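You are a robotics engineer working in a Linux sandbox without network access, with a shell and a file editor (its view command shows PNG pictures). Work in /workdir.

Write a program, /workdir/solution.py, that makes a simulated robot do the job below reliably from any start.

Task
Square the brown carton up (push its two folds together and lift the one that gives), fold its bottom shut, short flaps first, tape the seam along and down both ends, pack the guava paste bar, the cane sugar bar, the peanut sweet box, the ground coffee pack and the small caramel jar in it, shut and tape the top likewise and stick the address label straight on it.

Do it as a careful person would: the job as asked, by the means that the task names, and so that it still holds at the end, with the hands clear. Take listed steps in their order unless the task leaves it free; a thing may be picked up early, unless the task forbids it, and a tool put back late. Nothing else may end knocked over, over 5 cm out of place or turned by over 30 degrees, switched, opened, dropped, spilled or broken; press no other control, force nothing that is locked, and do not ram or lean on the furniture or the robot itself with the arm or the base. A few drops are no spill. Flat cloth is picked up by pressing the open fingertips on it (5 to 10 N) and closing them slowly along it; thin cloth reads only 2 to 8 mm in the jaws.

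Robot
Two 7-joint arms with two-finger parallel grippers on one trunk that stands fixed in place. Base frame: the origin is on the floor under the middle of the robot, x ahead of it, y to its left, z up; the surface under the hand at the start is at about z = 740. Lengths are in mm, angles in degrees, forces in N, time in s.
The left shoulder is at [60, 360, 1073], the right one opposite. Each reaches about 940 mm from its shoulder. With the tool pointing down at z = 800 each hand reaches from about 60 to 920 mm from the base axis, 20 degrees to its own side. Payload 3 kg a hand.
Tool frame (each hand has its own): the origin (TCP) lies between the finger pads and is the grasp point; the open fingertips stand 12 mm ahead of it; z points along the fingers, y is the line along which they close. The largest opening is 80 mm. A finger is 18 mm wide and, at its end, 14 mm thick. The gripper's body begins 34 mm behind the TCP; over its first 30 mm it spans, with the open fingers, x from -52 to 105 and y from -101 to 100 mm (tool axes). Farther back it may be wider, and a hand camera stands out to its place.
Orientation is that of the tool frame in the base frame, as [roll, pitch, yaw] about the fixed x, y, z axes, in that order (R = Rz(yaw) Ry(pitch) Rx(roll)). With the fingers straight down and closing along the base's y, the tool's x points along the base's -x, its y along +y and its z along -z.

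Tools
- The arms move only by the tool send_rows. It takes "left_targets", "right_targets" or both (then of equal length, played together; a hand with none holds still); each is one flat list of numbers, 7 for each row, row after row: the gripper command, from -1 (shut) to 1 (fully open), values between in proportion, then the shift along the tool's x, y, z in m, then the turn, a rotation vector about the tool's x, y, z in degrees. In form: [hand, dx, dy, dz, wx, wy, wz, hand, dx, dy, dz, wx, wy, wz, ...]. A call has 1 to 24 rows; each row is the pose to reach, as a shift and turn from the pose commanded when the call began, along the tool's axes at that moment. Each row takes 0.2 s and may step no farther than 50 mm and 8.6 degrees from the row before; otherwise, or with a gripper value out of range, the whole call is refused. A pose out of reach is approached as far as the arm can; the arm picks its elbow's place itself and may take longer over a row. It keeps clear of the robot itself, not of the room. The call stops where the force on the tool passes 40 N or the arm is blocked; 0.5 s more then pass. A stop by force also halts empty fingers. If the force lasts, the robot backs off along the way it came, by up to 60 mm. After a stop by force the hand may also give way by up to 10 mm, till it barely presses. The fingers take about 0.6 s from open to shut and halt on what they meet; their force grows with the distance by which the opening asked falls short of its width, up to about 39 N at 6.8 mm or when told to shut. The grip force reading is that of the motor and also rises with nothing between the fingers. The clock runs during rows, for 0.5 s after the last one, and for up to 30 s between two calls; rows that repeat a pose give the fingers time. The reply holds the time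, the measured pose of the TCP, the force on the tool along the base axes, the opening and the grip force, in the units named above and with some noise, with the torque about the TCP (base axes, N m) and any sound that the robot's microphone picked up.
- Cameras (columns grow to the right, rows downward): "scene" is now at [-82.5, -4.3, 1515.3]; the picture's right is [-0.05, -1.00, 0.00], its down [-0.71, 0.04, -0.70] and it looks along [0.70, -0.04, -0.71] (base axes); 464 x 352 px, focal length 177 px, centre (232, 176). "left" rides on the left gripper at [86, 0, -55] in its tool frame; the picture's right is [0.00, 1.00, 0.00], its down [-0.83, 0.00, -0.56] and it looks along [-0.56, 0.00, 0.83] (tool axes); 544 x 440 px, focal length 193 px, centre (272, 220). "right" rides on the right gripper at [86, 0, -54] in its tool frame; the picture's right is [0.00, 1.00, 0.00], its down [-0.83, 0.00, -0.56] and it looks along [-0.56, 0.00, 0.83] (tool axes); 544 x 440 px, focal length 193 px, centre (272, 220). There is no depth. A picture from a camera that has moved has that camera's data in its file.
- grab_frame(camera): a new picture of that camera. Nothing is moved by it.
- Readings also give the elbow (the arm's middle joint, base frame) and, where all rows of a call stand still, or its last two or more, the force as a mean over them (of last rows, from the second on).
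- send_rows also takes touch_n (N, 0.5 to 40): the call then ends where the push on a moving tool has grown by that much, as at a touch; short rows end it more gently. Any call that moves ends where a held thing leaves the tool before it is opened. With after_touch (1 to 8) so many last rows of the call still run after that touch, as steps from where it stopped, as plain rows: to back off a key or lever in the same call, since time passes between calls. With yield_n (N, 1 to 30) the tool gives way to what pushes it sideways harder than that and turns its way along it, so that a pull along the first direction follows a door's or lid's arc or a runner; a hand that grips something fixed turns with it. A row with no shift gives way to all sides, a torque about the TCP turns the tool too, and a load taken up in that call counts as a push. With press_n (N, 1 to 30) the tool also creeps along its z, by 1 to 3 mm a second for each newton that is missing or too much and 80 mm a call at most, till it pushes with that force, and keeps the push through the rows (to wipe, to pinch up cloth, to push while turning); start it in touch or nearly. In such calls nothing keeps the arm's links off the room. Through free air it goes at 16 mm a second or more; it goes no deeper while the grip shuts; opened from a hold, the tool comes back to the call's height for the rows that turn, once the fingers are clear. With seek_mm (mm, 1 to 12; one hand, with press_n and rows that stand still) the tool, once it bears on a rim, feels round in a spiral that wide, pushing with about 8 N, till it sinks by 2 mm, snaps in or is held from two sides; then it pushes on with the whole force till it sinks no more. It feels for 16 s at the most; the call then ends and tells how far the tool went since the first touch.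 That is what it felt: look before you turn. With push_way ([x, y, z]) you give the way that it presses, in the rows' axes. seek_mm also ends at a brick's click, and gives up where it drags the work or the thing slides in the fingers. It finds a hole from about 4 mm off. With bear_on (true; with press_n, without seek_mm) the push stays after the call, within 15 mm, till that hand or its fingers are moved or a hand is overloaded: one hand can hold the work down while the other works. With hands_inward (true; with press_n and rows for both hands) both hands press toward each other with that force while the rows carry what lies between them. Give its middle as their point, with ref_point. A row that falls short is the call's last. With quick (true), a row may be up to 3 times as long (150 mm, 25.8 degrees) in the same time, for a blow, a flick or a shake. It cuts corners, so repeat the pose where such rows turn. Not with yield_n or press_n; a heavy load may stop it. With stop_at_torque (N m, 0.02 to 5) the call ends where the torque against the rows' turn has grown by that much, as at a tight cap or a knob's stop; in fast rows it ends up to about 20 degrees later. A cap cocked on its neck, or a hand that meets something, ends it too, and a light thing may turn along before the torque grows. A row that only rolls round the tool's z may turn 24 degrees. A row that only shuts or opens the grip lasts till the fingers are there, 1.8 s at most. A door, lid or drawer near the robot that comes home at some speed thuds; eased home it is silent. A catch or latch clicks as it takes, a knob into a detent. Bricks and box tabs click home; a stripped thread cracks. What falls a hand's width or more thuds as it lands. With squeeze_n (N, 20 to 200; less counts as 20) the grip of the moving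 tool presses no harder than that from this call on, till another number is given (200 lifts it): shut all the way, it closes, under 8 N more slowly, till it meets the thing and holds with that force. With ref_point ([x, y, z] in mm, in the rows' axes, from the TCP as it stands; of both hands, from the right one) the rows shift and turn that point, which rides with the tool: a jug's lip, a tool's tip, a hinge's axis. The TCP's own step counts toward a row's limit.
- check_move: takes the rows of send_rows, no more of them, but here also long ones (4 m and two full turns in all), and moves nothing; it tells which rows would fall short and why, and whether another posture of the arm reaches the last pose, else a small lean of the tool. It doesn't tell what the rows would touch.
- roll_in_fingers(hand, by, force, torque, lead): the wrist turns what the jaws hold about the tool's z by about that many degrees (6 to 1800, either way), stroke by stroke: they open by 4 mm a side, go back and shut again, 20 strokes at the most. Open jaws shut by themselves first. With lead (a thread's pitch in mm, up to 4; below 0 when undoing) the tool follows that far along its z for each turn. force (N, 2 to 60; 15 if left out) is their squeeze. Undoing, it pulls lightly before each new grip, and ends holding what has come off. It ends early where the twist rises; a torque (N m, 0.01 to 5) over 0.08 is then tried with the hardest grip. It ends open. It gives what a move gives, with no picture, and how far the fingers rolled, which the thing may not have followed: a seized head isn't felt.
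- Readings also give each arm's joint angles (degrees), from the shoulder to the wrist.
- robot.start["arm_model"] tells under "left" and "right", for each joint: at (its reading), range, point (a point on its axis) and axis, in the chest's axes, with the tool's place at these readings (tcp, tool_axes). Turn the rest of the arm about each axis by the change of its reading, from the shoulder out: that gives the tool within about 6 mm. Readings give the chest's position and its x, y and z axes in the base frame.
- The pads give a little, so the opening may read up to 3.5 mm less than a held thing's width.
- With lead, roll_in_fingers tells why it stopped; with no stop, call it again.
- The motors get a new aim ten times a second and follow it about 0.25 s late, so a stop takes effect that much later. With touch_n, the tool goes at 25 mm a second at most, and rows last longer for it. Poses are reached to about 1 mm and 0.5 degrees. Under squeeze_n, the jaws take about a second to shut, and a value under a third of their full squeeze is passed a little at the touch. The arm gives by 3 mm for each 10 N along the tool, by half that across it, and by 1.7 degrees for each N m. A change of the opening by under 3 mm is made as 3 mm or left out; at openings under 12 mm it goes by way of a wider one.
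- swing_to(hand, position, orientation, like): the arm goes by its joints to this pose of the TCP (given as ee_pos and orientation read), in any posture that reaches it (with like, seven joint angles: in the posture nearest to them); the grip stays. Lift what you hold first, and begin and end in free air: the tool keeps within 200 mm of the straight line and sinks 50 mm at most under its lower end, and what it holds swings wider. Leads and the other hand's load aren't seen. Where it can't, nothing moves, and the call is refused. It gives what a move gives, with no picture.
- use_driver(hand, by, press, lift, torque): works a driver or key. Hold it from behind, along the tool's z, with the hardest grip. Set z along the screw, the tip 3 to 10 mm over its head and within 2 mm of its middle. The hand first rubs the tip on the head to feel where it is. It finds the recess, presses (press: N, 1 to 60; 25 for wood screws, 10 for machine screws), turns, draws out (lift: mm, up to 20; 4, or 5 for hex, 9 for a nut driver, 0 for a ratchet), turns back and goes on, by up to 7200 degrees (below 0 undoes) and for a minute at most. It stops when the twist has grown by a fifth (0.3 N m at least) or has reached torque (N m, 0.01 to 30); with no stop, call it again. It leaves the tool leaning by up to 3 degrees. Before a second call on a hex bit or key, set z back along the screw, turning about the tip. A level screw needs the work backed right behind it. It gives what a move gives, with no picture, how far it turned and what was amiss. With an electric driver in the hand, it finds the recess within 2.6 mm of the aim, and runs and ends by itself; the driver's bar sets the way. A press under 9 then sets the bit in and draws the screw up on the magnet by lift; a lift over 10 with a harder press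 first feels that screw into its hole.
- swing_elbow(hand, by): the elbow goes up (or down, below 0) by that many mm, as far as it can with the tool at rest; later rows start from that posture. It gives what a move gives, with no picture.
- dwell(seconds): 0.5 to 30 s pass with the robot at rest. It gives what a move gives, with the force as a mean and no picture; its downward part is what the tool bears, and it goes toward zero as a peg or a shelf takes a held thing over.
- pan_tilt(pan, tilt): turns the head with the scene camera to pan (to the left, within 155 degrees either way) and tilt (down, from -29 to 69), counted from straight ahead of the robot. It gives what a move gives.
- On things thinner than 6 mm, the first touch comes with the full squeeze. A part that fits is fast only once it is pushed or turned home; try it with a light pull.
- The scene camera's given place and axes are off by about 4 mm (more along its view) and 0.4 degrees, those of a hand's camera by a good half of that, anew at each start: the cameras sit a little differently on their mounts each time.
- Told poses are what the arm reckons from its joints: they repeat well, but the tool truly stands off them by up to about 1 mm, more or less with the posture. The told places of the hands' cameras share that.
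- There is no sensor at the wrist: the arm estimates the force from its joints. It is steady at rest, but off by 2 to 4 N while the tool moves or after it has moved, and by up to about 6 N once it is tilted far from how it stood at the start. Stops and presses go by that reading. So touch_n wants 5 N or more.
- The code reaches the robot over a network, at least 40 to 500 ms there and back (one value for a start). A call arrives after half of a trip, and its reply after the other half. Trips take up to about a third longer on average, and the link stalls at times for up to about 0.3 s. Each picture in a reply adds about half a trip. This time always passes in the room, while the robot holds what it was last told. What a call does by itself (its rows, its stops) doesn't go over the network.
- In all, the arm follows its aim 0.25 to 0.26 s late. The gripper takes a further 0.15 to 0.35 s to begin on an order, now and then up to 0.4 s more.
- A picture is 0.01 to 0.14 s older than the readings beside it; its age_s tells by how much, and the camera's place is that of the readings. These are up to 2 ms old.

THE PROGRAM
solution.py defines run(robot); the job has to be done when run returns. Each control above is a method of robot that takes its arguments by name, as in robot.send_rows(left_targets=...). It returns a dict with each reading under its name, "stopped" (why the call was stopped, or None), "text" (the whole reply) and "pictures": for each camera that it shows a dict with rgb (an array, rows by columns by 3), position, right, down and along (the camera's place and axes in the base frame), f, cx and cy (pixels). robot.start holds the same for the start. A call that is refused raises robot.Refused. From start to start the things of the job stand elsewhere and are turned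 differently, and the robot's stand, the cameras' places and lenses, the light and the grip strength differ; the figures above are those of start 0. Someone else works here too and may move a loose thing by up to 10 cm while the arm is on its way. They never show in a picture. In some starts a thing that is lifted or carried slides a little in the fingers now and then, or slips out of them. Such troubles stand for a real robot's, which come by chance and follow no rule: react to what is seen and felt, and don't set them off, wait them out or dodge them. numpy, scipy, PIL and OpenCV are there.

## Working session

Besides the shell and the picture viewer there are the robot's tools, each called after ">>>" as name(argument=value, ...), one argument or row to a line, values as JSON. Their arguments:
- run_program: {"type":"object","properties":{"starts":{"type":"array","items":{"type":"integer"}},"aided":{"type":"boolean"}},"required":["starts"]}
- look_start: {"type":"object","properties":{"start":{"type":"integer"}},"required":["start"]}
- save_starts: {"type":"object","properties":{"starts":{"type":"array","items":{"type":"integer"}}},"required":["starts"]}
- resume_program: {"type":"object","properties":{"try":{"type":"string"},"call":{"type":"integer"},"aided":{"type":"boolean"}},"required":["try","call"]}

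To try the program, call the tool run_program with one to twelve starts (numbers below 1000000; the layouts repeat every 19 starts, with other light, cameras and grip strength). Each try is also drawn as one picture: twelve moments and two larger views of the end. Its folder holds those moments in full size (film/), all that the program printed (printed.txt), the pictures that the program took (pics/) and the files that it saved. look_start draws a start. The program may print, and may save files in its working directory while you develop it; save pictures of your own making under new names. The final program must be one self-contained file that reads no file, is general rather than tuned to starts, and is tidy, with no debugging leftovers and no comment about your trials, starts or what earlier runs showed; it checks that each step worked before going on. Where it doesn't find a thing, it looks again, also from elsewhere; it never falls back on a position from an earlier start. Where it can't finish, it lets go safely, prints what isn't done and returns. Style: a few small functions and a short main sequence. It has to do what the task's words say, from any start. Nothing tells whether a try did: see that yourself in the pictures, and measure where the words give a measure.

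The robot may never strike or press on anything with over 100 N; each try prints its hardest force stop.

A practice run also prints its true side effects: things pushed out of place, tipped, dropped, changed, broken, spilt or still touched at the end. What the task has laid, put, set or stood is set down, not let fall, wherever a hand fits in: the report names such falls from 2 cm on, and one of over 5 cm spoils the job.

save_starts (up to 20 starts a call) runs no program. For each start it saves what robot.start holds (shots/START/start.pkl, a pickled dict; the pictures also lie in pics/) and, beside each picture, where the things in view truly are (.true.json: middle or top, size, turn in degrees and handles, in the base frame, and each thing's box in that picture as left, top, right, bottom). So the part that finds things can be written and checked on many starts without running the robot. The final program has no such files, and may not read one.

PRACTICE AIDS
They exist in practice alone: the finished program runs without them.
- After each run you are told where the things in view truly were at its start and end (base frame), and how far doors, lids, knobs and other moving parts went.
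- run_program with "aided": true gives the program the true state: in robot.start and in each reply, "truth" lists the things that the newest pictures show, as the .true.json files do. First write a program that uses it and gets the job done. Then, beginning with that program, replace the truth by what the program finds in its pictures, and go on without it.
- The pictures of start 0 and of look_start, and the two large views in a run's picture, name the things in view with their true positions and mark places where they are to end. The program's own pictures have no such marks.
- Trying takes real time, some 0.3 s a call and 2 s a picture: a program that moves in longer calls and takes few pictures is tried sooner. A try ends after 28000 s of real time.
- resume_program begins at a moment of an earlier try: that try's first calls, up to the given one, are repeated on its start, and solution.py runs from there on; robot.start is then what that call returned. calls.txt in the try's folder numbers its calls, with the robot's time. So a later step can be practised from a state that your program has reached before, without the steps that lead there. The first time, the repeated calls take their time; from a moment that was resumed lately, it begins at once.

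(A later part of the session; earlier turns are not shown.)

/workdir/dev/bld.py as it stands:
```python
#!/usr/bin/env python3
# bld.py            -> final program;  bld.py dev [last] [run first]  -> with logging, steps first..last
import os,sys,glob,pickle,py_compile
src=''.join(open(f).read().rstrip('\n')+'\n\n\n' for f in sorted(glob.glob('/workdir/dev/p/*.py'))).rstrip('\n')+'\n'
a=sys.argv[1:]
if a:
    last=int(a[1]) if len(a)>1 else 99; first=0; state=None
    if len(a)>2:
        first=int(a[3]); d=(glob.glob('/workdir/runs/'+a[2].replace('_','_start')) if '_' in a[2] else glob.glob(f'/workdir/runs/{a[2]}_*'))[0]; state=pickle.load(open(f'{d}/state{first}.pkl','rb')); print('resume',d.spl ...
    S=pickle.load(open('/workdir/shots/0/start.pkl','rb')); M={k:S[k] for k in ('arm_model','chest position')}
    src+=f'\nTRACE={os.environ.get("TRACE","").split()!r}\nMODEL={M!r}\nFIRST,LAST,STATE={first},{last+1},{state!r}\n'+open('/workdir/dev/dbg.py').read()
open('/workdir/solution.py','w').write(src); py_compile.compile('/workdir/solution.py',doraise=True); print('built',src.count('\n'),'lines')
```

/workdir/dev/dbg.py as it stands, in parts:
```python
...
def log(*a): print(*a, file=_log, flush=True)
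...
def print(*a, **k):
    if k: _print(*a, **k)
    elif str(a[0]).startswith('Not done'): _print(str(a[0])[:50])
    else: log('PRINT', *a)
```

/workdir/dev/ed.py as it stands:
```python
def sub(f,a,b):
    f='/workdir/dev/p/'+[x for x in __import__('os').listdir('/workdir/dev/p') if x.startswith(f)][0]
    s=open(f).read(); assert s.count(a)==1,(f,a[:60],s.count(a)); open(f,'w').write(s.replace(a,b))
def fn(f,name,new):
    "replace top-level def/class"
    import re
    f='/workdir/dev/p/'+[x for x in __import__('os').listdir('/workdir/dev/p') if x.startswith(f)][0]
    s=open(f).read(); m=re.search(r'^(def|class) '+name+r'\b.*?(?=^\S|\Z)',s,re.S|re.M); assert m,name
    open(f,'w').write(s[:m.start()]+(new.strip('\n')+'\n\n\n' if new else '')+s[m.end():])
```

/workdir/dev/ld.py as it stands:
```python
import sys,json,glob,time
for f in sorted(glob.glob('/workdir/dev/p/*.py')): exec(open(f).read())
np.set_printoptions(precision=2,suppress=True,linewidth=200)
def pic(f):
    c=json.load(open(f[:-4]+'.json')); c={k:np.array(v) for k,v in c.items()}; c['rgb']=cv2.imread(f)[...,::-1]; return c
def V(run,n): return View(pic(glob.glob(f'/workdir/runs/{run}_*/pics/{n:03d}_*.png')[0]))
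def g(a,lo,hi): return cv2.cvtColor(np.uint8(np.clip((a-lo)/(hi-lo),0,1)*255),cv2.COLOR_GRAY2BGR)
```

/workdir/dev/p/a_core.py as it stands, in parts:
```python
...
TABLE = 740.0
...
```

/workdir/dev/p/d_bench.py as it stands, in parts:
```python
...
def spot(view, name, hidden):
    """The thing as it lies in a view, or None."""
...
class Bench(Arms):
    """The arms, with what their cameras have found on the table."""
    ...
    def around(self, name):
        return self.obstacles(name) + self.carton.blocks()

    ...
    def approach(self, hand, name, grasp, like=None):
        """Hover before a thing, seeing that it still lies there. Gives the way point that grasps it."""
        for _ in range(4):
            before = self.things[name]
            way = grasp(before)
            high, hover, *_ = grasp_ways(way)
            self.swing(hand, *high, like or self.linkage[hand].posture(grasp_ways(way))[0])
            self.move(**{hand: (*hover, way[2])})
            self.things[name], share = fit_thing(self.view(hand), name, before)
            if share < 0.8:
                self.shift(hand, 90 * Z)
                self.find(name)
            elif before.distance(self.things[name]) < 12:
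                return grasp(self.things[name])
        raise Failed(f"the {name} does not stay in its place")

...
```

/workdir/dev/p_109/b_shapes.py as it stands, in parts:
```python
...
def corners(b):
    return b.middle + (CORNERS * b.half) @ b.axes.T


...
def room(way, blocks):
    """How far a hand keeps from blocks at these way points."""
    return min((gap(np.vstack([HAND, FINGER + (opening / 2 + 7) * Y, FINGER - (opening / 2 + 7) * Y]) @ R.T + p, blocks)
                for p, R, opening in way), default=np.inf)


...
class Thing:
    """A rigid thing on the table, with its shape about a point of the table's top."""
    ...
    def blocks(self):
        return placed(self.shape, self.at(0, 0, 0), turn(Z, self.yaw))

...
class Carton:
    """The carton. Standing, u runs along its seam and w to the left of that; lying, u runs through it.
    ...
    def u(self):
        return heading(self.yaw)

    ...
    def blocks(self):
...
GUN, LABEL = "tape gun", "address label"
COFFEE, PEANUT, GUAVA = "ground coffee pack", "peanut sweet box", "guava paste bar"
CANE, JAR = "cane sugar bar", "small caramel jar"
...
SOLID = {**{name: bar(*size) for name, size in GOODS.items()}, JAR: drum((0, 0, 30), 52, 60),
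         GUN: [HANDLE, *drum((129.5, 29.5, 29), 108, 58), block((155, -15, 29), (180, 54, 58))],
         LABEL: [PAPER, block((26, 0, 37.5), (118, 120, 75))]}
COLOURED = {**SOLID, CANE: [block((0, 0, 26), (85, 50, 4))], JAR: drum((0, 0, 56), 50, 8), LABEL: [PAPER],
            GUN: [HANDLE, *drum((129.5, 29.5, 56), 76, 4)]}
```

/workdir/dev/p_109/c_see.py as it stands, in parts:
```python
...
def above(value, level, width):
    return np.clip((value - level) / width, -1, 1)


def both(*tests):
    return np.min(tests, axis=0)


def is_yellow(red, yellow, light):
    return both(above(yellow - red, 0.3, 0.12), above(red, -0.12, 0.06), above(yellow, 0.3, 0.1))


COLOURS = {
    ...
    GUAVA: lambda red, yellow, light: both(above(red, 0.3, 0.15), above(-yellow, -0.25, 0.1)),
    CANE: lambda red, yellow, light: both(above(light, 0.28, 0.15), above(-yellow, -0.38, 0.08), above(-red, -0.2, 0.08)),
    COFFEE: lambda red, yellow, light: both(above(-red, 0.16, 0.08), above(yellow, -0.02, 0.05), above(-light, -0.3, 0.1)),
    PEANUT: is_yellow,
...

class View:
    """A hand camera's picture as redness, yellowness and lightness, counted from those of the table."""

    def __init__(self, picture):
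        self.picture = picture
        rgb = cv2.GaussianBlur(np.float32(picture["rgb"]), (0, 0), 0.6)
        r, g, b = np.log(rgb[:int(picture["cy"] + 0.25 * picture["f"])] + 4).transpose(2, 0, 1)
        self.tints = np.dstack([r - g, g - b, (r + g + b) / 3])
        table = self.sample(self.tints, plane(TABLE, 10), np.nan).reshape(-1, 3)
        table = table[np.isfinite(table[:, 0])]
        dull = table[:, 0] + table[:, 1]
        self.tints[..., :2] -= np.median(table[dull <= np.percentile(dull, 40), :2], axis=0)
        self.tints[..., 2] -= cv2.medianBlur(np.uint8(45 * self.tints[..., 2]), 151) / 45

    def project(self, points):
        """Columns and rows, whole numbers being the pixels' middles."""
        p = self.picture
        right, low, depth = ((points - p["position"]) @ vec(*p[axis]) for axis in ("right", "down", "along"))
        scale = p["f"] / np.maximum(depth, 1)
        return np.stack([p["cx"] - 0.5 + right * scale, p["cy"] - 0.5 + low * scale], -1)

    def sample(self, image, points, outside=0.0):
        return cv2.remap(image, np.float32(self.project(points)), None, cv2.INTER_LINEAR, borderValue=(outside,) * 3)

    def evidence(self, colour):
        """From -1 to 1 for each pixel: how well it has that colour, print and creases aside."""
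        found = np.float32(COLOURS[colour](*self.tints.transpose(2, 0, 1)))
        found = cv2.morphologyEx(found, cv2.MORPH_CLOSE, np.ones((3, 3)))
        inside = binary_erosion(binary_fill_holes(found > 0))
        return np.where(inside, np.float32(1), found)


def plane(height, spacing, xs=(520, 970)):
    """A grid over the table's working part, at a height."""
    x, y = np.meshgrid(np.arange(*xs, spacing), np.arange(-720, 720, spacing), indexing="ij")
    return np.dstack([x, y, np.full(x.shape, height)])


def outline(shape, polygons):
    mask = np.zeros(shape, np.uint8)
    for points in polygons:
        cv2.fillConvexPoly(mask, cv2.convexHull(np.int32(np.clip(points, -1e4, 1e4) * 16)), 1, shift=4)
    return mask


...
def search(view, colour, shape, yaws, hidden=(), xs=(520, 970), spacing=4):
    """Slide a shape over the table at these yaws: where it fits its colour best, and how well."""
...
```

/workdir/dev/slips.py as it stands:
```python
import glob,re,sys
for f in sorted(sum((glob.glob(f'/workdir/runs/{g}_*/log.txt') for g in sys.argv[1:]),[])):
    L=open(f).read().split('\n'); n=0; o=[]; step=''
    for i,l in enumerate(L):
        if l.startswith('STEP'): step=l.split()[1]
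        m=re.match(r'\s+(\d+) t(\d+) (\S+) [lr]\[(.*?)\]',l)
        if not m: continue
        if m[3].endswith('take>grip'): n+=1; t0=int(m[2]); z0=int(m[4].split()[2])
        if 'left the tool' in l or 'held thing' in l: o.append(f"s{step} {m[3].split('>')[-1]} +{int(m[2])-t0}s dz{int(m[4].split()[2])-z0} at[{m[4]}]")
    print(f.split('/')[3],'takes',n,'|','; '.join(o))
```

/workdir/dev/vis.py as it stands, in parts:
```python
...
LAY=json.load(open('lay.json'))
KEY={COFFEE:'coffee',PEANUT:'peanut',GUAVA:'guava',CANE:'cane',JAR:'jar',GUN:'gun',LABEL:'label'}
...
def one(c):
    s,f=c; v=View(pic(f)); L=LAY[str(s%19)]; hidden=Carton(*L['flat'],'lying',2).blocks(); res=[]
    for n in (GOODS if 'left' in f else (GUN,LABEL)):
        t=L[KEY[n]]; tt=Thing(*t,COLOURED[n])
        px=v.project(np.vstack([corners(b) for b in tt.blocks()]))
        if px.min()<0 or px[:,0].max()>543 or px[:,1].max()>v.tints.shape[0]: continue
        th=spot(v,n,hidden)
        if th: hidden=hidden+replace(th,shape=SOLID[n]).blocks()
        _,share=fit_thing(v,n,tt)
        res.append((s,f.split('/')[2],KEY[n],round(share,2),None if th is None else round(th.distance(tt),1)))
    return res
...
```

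View /tmp/u.png

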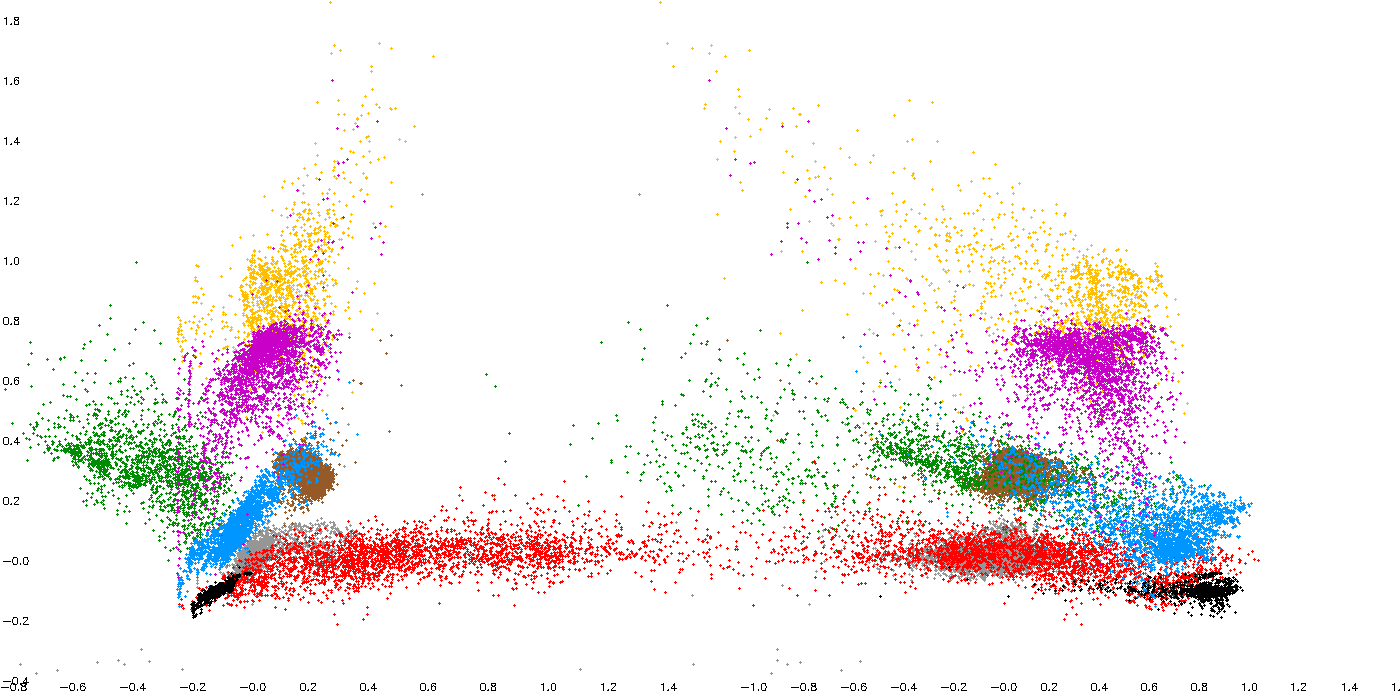

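```bash
cd /workdir/dev; cp -r p p_117; python3 - <<'E'
from ed import sub,fn
s=open('p/c_see.py').read()
a=s.index('def is_yellow'); b=s.index('class View')
s=s[:a]+'''def is_yellow(red, yellow, light, burnt):
    return both(above(yellow - red, 0.3, 0.12), above(red + 0.3 * burnt, -0.12, 0.06),
                above(yellow + 0.2 * burnt, 0.3, 0.1))


COLOURS = {
    "card": lambda red, yellow, *_: both(above(yellow - 0.35 * red, 0.09, 0.05), above(red, -0.06, 0.05)),
    GUN: lambda red, yellow, *_: both(above(red, 0.55, 0.15), above(-yellow, -0.3, 0.1)),
    LABEL: lambda red, yellow, light, _: both(above(light, 0.3, 0.2), above(-yellow, -0.1, 0.05)),
    GUAVA: lambda red, yellow, *_: both(above(red - 0.6 * yellow, 0.25, 0.15), above(-yellow, -0.25, 0.1)),
    CANE: lambda red, yellow, light, _: both(
        above(light, 0.28, 0.15), above(red - yellow, -0.34, 0.08), above(-red, -0.2, 0.08)),
    COFFEE: lambda red, yellow, light, _: both(
        above(-red, 0.16, 0.08), above(yellow, -0.02, 0.05), above(-light, -0.3, 0.1)),
    PEANUT: is_yellow,
    JAR: is_yellow,
}


'''+s[b:]
open('p/c_see.py','w').write(s)
sub('c_','''"""A hand camera's picture as redness, yellowness and lightness, counted from those of the table."""''',
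 '''"""A hand camera's picture as redness, yellowness and lightness, counted from the table's, and overexposure."""''')
sub('c_','''        rgb = cv2.GaussianBlur(np.float32(picture["rgb"]), (0, 0), 0.6)
        r, g, b = np.log(rgb[:int(picture["cy"] + 0.25 * picture["f"])] + 4).transpose(2, 0, 1)
        self.tints = np.dstack([r - g, g - b, (r + g + b) / 3])
        table = self.sample(self.tints, plane(TABLE, 10), np.nan).reshape(-1, 3)
''','''        rgb = cv2.GaussianBlur(np.float32(picture["rgb"]), (0, 0), 0.6)[:int(picture["cy"] + 0.25 * picture["f"])]
        r, g, b = np.log(rgb + 4).transpose(2, 0, 1)
        self.tints = np.dstack([r - g, g - b, (r + g + b) / 3, np.clip((rgb[..., 0] - 235) / 15, 0, 1)])
        table = self.sample(self.tints, plane(TABLE, 10), np.nan).reshape(-1, 4)
''')
sub('c_','borderValue=(outside,) * 3','borderValue=(outside,) * 4')
sub('c_','np.ones((3, 3)))\n        inside','np.ones((3, 3) if colour == "card" else (6, 6)))\n        inside'.replace('(6, 6)','(7, 7)'))
E
time python3 vis.py shots
```

```text
coffee 28 share [0.8  0.83 0.88] err50/max [2.05 4.16] bad []
peanut 21 share [0.94 0.95 0.97] err50/max [  3.1 633. ] bad [(1008, 's', 0.95, np.float64(859.2)), (6, 's', 0.96, np.float64(641.2)), (1013, 's', 0.97, np.float64(633.0))]
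guava 48 share [0.88 0.92 0.96] err50/max [2.8  4.53] bad [(1012, 's', 0.98, np.float64(598.2))]
cane 40 share [0.93 0.94 0.96] err50/max [3.   4.35] bad []
jar 42 share [0.6  0.89 0.94] err50/max [2.15 5.  ] bad [(12, 'r', 0.6, np.float64(705.6))]
gun 16 share [0.83 0.83 0.85] err50/max [ 3.6 24.2] bad [(107, 'r', 0.86, np.float64(43.5)), (12, 'r', 0.84, np.float64(42.9))]
label 14 share [0.98 0.99 1.  ] err50/max [2.6  4.82] bad []
real	0m22.599s
user	0m37.736s
sys	0m0.546s
```

```bash
cd /workdir/dev; cat > vis4.py <<'E'
from vis import *
ims=[]
for s,f,n in ((1008,'shots/1008/pics/000_left.png',PEANUT),(1012,'shots/1012/pics/000_left.png',GUAVA),(12,'runs/108_start12/pics/006_left.png',JAR),(107,'runs/114_start107/pics/005_right.png',GUN)):
    p=pic('/workdir/'+f); v=View(p); L=LAY[str(s%19)]; hidden=Carton(*L['flat'],'lying',2).blocks()
    th=spot(v,n,hidden); print(s,th and (th.x,th.y,th.yaw),L[KEY[n]],search(v,n,COLOURED[n],range(-90,90,10),hidden)[1])
    im=np.ascontiguousarray(p['rgb'][:268,:,::-1]).copy(); m=outline(im.shape[:2],[v.project(corners(b)) for b in th.blocks()])
    cv2.drawContours(im, cv2.findContours(m, cv2.RETR_LIST, cv2.CHAIN_APPROX_NONE)[0], -1, (0, 255, 0), 1)
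    ims.append(np.vstack([im,g(v.evidence(n),-1,1)[:268]])[:,60:484])
cv2.imwrite('/tmp/u.png',np.hstack(ims))
E
python3 vis4.py; grep "FIT.*tape gun" ../runs/114_start107/log.txt | head -2
```

```text
1008 (np.float64(841.0), np.float64(-308.0), -77.0) [703.0, 540.0, 98.0] 0.6213305
1012 (np.float64(706.0), np.float64(-376.0), -1.125) [644.0, 219.0, -94.0] 0.5778557
12 (np.float64(764.0), np.float64(-227.5), 0) [601.0, 459.0, -116.0] 0.64410895
107 (np.float64(676.25), np.float64(-353.0), 3.75) [670, -310, 10] 0.7124255
FIT 5 tape gun 0.85 676 -353 4 | err 6.2 -2.0 -1.2 tilt 0
FIT 28 tape gun 0.86 678 -353 4 | err 7.5 -2.0 -0.9 tilt 0
```

View /tmp/u.png

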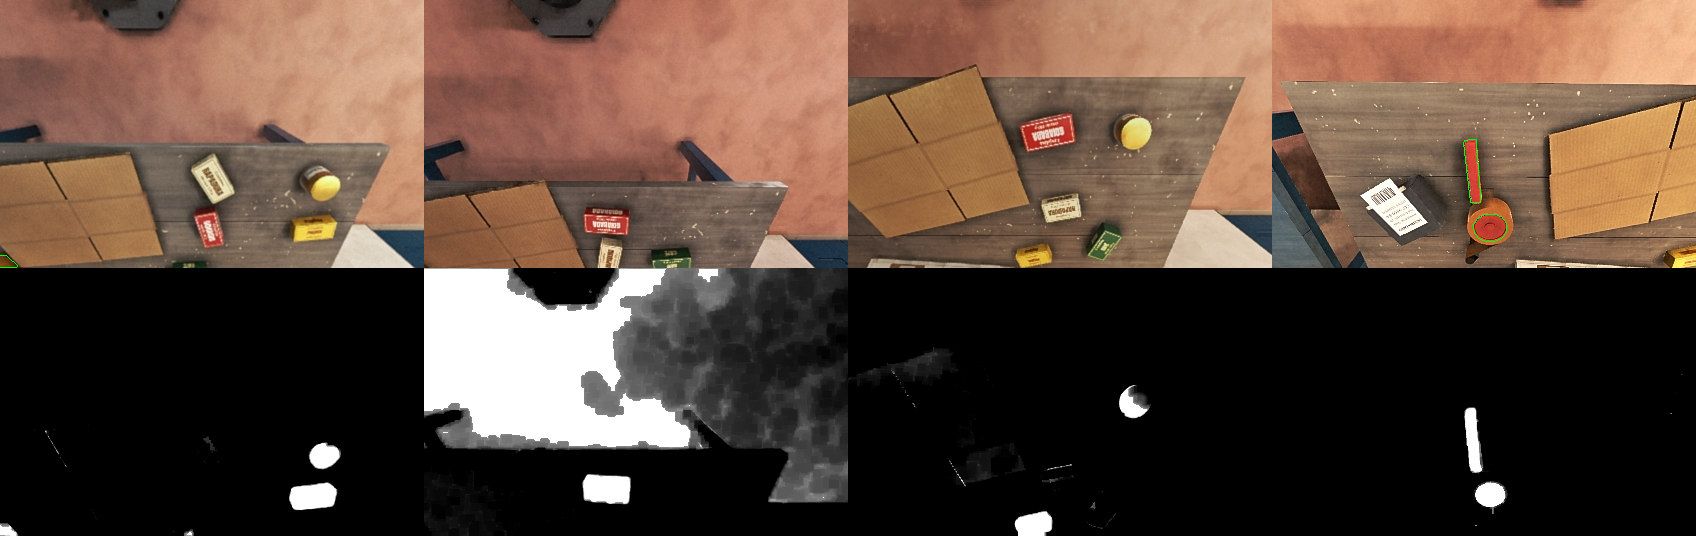

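```bash
cd /workdir/dev; cp p_117/c_see.py p/c_see.py; python3 - <<'E'
from ed import sub,fn
fn('c_','is_yellow','''def is_yellow(red, yellow, light):
    """Gloss and overexposure make it paler and greener."""
    return both(above(yellow - red, 0.3, 0.12), above(red + 0.3 * (yellow + light), -0.12, 0.06),
                above(yellow + 0.3 * light, 0.27, 0.1))''')
sub('c_','''    CANE: lambda red, yellow, light: both(above(light, 0.28, 0.15), above(-yellow, -0.38, 0.08), above(-red, -0.2, 0.08)),
''','''    CANE: lambda red, yellow, light: both(above(light, 0.28, 0.15), above(red - yellow, -0.34, 0.08), above(-red, -0.2, 0.08)),
''')
sub('c_','np.ones((3, 3)))\n        inside','np.ones((3, 3) if colour == "card" else (7, 7)))\n        inside')
s=open('vis.py').read()
s=s.replace("hidden=Carton(*L['flat'],'lying',2).blocks(); res=[]","hidden=Carton(*L['flat'],'lying',2).blocks()+(Thing(*L['gun'],SOLID[GUN]).blocks()+Thing(*L['label'],SOLID[LABEL]).blocks() if 'left' in f else []); res=[]")
open('vis.py','w').write(s)
E
time python3 vis.py shots
```

```text
coffee 28 share [0.8  0.83 0.88] err50/max [2.05 4.16] bad []
peanut 21 share [0.94 0.95 0.97] err50/max [3.2 5.1] bad []
guava 48 share [0.74 0.88 0.95] err50/max [3.   4.19] bad []
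cane 40 share [0.93 0.94 0.96] err50/max [3.   4.35] bad []
jar 42 share [0.76 0.9  0.94] err50/max [2.05 4.91] bad []
gun 16 share [0.83 0.83 0.85] err50/max [ 3.6 24.2] bad [(107, 'r', 0.86, np.float64(43.5)), (12, 'r', 0.84, np.float64(42.9))]
label 14 share [0.98 0.99 1.  ] err50/max [2.6  4.82] bad []
real	0m22.239s
user	0m40.214s
sys	0m0.440s
```

```bash
cd /workdir/dev; for s in 102 103 105 106; do echo == $s; grep "^FAIL" ../runs/114_start$s/log.txt | cut -c1-170 | awk '!s[$0]++' | head -8; done; python3 slips.py '1[01][4-9]' | tail -40 | cut -c1-200
```

```text
== 102
FAIL 6 fold the long bottom flaps Failed a pose was out of reach @ shut_long_flaps>fold_long_flaps>fold>move><genexpr>>play>call>call>require
== 103
FAIL 6 fold the long bottom flaps Failed a pose was out of reach @ shut_long_flaps>fold_long_flaps>fold>move><genexpr>>play>call>call>require
FAIL 12 pack the guava paste bar Failed the fingers have missed @ pack>lift_goods>take>require
FAIL 13 pack the cane sugar bar Slipped it slipped out of the fingers @ pack>lift_goods>shift>move><genexpr>>play>call>call
FAIL 18 fold the long top flaps Failed a pose was out of reach @ shut_long_flaps>fold_long_flaps>fold>move><genexpr>>play>call>call>require
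== 105
FAIL 6 fold the long bottom flaps Failed a pose was out of reach @ shut_long_flaps>fold_long_flaps>fold>move><genexpr>>play>call>call>require
FAIL 7 tape the bottom Failed an end is not taped @ tape_shut>check_tape>require
FAIL 15 pack the ground coffee pack Failed something is in the way of the fingers @ pack>lift_goods>take>require
FAIL 18 fold the long top flaps Failed a pose was out of reach @ shut_long_flaps>fold_long_flaps>fold>move><genexpr>>play>call>call>require
FAIL 18 fold the long top flaps Failed stopped in row 6 (left hand): the arm was blocked (hand on something outside); the commanded pose is now the measured one @ shut_lo
FAIL 18 fold the long top flaps Failed stopped in row 7 (left hand): the arm was blocked (hand on something outside); the commanded pose is now the measured one @ shut_lo
== 106
FAIL 6 fold the long bottom flaps Failed a pose was out of reach @ shut_long_flaps>fold_long_flaps>fold>move><genexpr>>play>call>call>require
FAIL 17 fold the short top flaps Failed stopped in row 2 (right hand): the force on the tool passed its limit at 43 N (the readings are from after the stop); the commande
FAIL 17 fold the short top flaps Failed stopped in row 2 (right hand): the force on the tool passed its limit at 45 N (the readings are from after the stop); the commande
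FAIL 18 fold the long top flaps Failed a pose was out of reach @ shut_long_flaps>fold_long_flaps>fold>move><genexpr>>play>call>call>require
104_start0 takes 0 | 
105_start14 takes 0 | 
105_start21 takes 0 | 
105_start26 takes 11 | 
105_start8 takes 1 | 
106_start12 takes 19 | 
106_start14 takes 7 | 
106_start15 takes 10 | 
106_start21 takes 6 | 
106_start5 takes 3 | s6 take_gun +3s dz143 at[736 -371 912]; s7 carry_between +119s dz148 at[696 144 917]
106_start8 takes 2 | 
107_start12 takes 2 | 
107_start24 takes 7 | 
107_start27 takes 5 | s7 put_gun_down +96s dz61 at[755 -337 829]
107_start33 takes 8 | 
108_start12 takes 10 | 
108_start27 takes 6 | s7 take_gun +3s dz151 at[756 -335 920]; s7 put_gun_down +102s dz202 at[757 -338 971]; s7 take_gun +2s dz32 at[752 -337 801]
108_start33 takes 4 | 
109_start100 takes 3 | 
109_start101 takes 5 | s7 tape_far_end +7s dz334 at[744 -325 1102]; s7 put_gun_down +94s dz30 at[698 -389 799]
109_start96 takes 6 | 
109_start97 takes 12 | s15 lift_goods +1s dz39 at[699 369 813]
109_start98 takes 6 | 
109_start99 takes 11 | s7 put_gun_down +93s dz111 at[675 -216 880]; s7 take_gun +4s dz279 at[679 -219 1048]
114_start102 takes 1 | 
114_start103 takes 10 | s13 lift_goods +2s dz40 at[699 402 808]
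114_start104 takes 0 | 
114_start105 takes 11 | 
114_start106 takes 8 | 
114_start107 takes 0 | 
115_start105 takes 0 | 
117_start102 takes 0 | 
```

```bash
cd /workdir/dev; grep -n -B9 "FAIL 12\|FAIL 13" ../runs/114_start103/log.txt | cut -c1-190 | head -40;  grep -n -B7 "FAIL 15" ../runs/114_start105/log.txt | cut -c1-190 | head -20
```

```text
281-STEP 12 pack the guava paste bar n=279 t=635
282-  280 t640 lookouts>swing l[620 330 1100] F[0 -1 1] w50.0 q[6 1 -3 113 0 66 3]
283-FIT 281 guava pa 0.96 617 300 80 | err 0.8 -1.0 -0.8 tilt 0
284-  282 t643 approach>swing l[613 277 990] F[0 -1 0] w50.0 q[14 7 -3 122 -12 52 -81]
285-  283 t645 lift_goods>approach l[613 278 900] F[0 0 0] w68.0
286-FIT 284 guava pa 0.99 618 302 81 | err 1.8 1.5 -0.1 tilt 0
287-  285 t647 lift_goods>take l[615 296 812] F[-1 1 0] w68.0
288-  286 t650 lift_goods>take l[618 302 772] F[0 0 -1] w68.0
289-  287 t652 take>grip l[618 302 772] F[0 1 -1] w0.0
290:FAIL 12 pack the guava paste bar Failed the fingers have missed @ pack>lift_goods>take>require
--
321-  319 t718 lookouts>swing l[620 330 1100] F[0 -1 -1] w58.0 q[8 1 -5 113 0 66 3]
322-FIT 320 cane sug 0.95 697 403 -77 | err 0.0 0.0 -1.0 tilt 0
323-  321 t722 approach>swing l[692 424 986] F[-1 -1 0] w58.0 q[-10 19 2 106 12 54 89]
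324-  322 t724 lift_goods>approach l[692 425 897] F[-2 1 1] w69.8
325-FIT 323 cane sug 0.98 698 402 -76 | err 1.5 -1.2 -0.4 tilt 0
326-  324 t726 lift_goods>take l[697 409 806] F[0 0 0] w69.8
327-  325 t728 lift_goods>take l[699 401 768] F[0 0 -1] w69.8
328-  326 t730 take>grip l[699 402 768] F[0 0 0] w49.7
329-  327 t732 pack>lift_goods l[699 402 808] F[0 0 -1] w39.6 stopped in row 4 (left hand): the held thing left the tool; the commanded pose is now the measured one
330:FAIL 13 pack the cane sugar bar Slipped it slipped out of the fingers @ pack>lift_goods>shift>move><genexpr>>play>call>call
441-  439 t877 lookouts>swing l[620 330 1100] F[0 1 -2] w54.7 q[8 1 -5 113 0 66 3]
442-FIT 440 ground c 0.84 708 440 -7 | err -0.2 1.0 2.0 tilt 0
443-  441 t883 approach>swing l[668 445 988] F[-1 0 0] w54.7 q[-40 12 32 124 -2 28 -195]
444-  442 t884 lift_goods>approach l[667 445 898] F[-1 1 -1] w71.8
445-FIT 443 ground c 0.98 707 438 -8 | err -1.0 -0.8 0.7 tilt 0
446-  444 t886 lift_goods>take l[695 440 812] F[-1 -1 1] w71.8
447-  445 t888 lift_goods>take l[703 439 792] F[-1 0 4] w71.8 stopped in row 8 (left hand): the force on the tool changed by as much as was asked; the commanded pose now li
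448:FAIL 15 pack the ground coffee pack Failed something is in the way of the fingers @ pack>lift_goods>take>require
```

```bash
cd /workdir/dev; python3 - <<'E'
from ed import sub,fn
sub('d_','if share < 0.8:','if share < 0.72:')
s=open('dbg.py').read()
s+='''_approach = Bench.approach
def approach(self, hand, name, grasp, like=None):
    way = _approach(self, hand, name, grasp, like); log(f'FELT room {name[:6]} {room([way], self.around(name)):.0f}'); return way
Bench.approach = approach
'''
open('dbg.py','w').write(s)
E
./bld.py dev
```

```text
built 1570 lines
```

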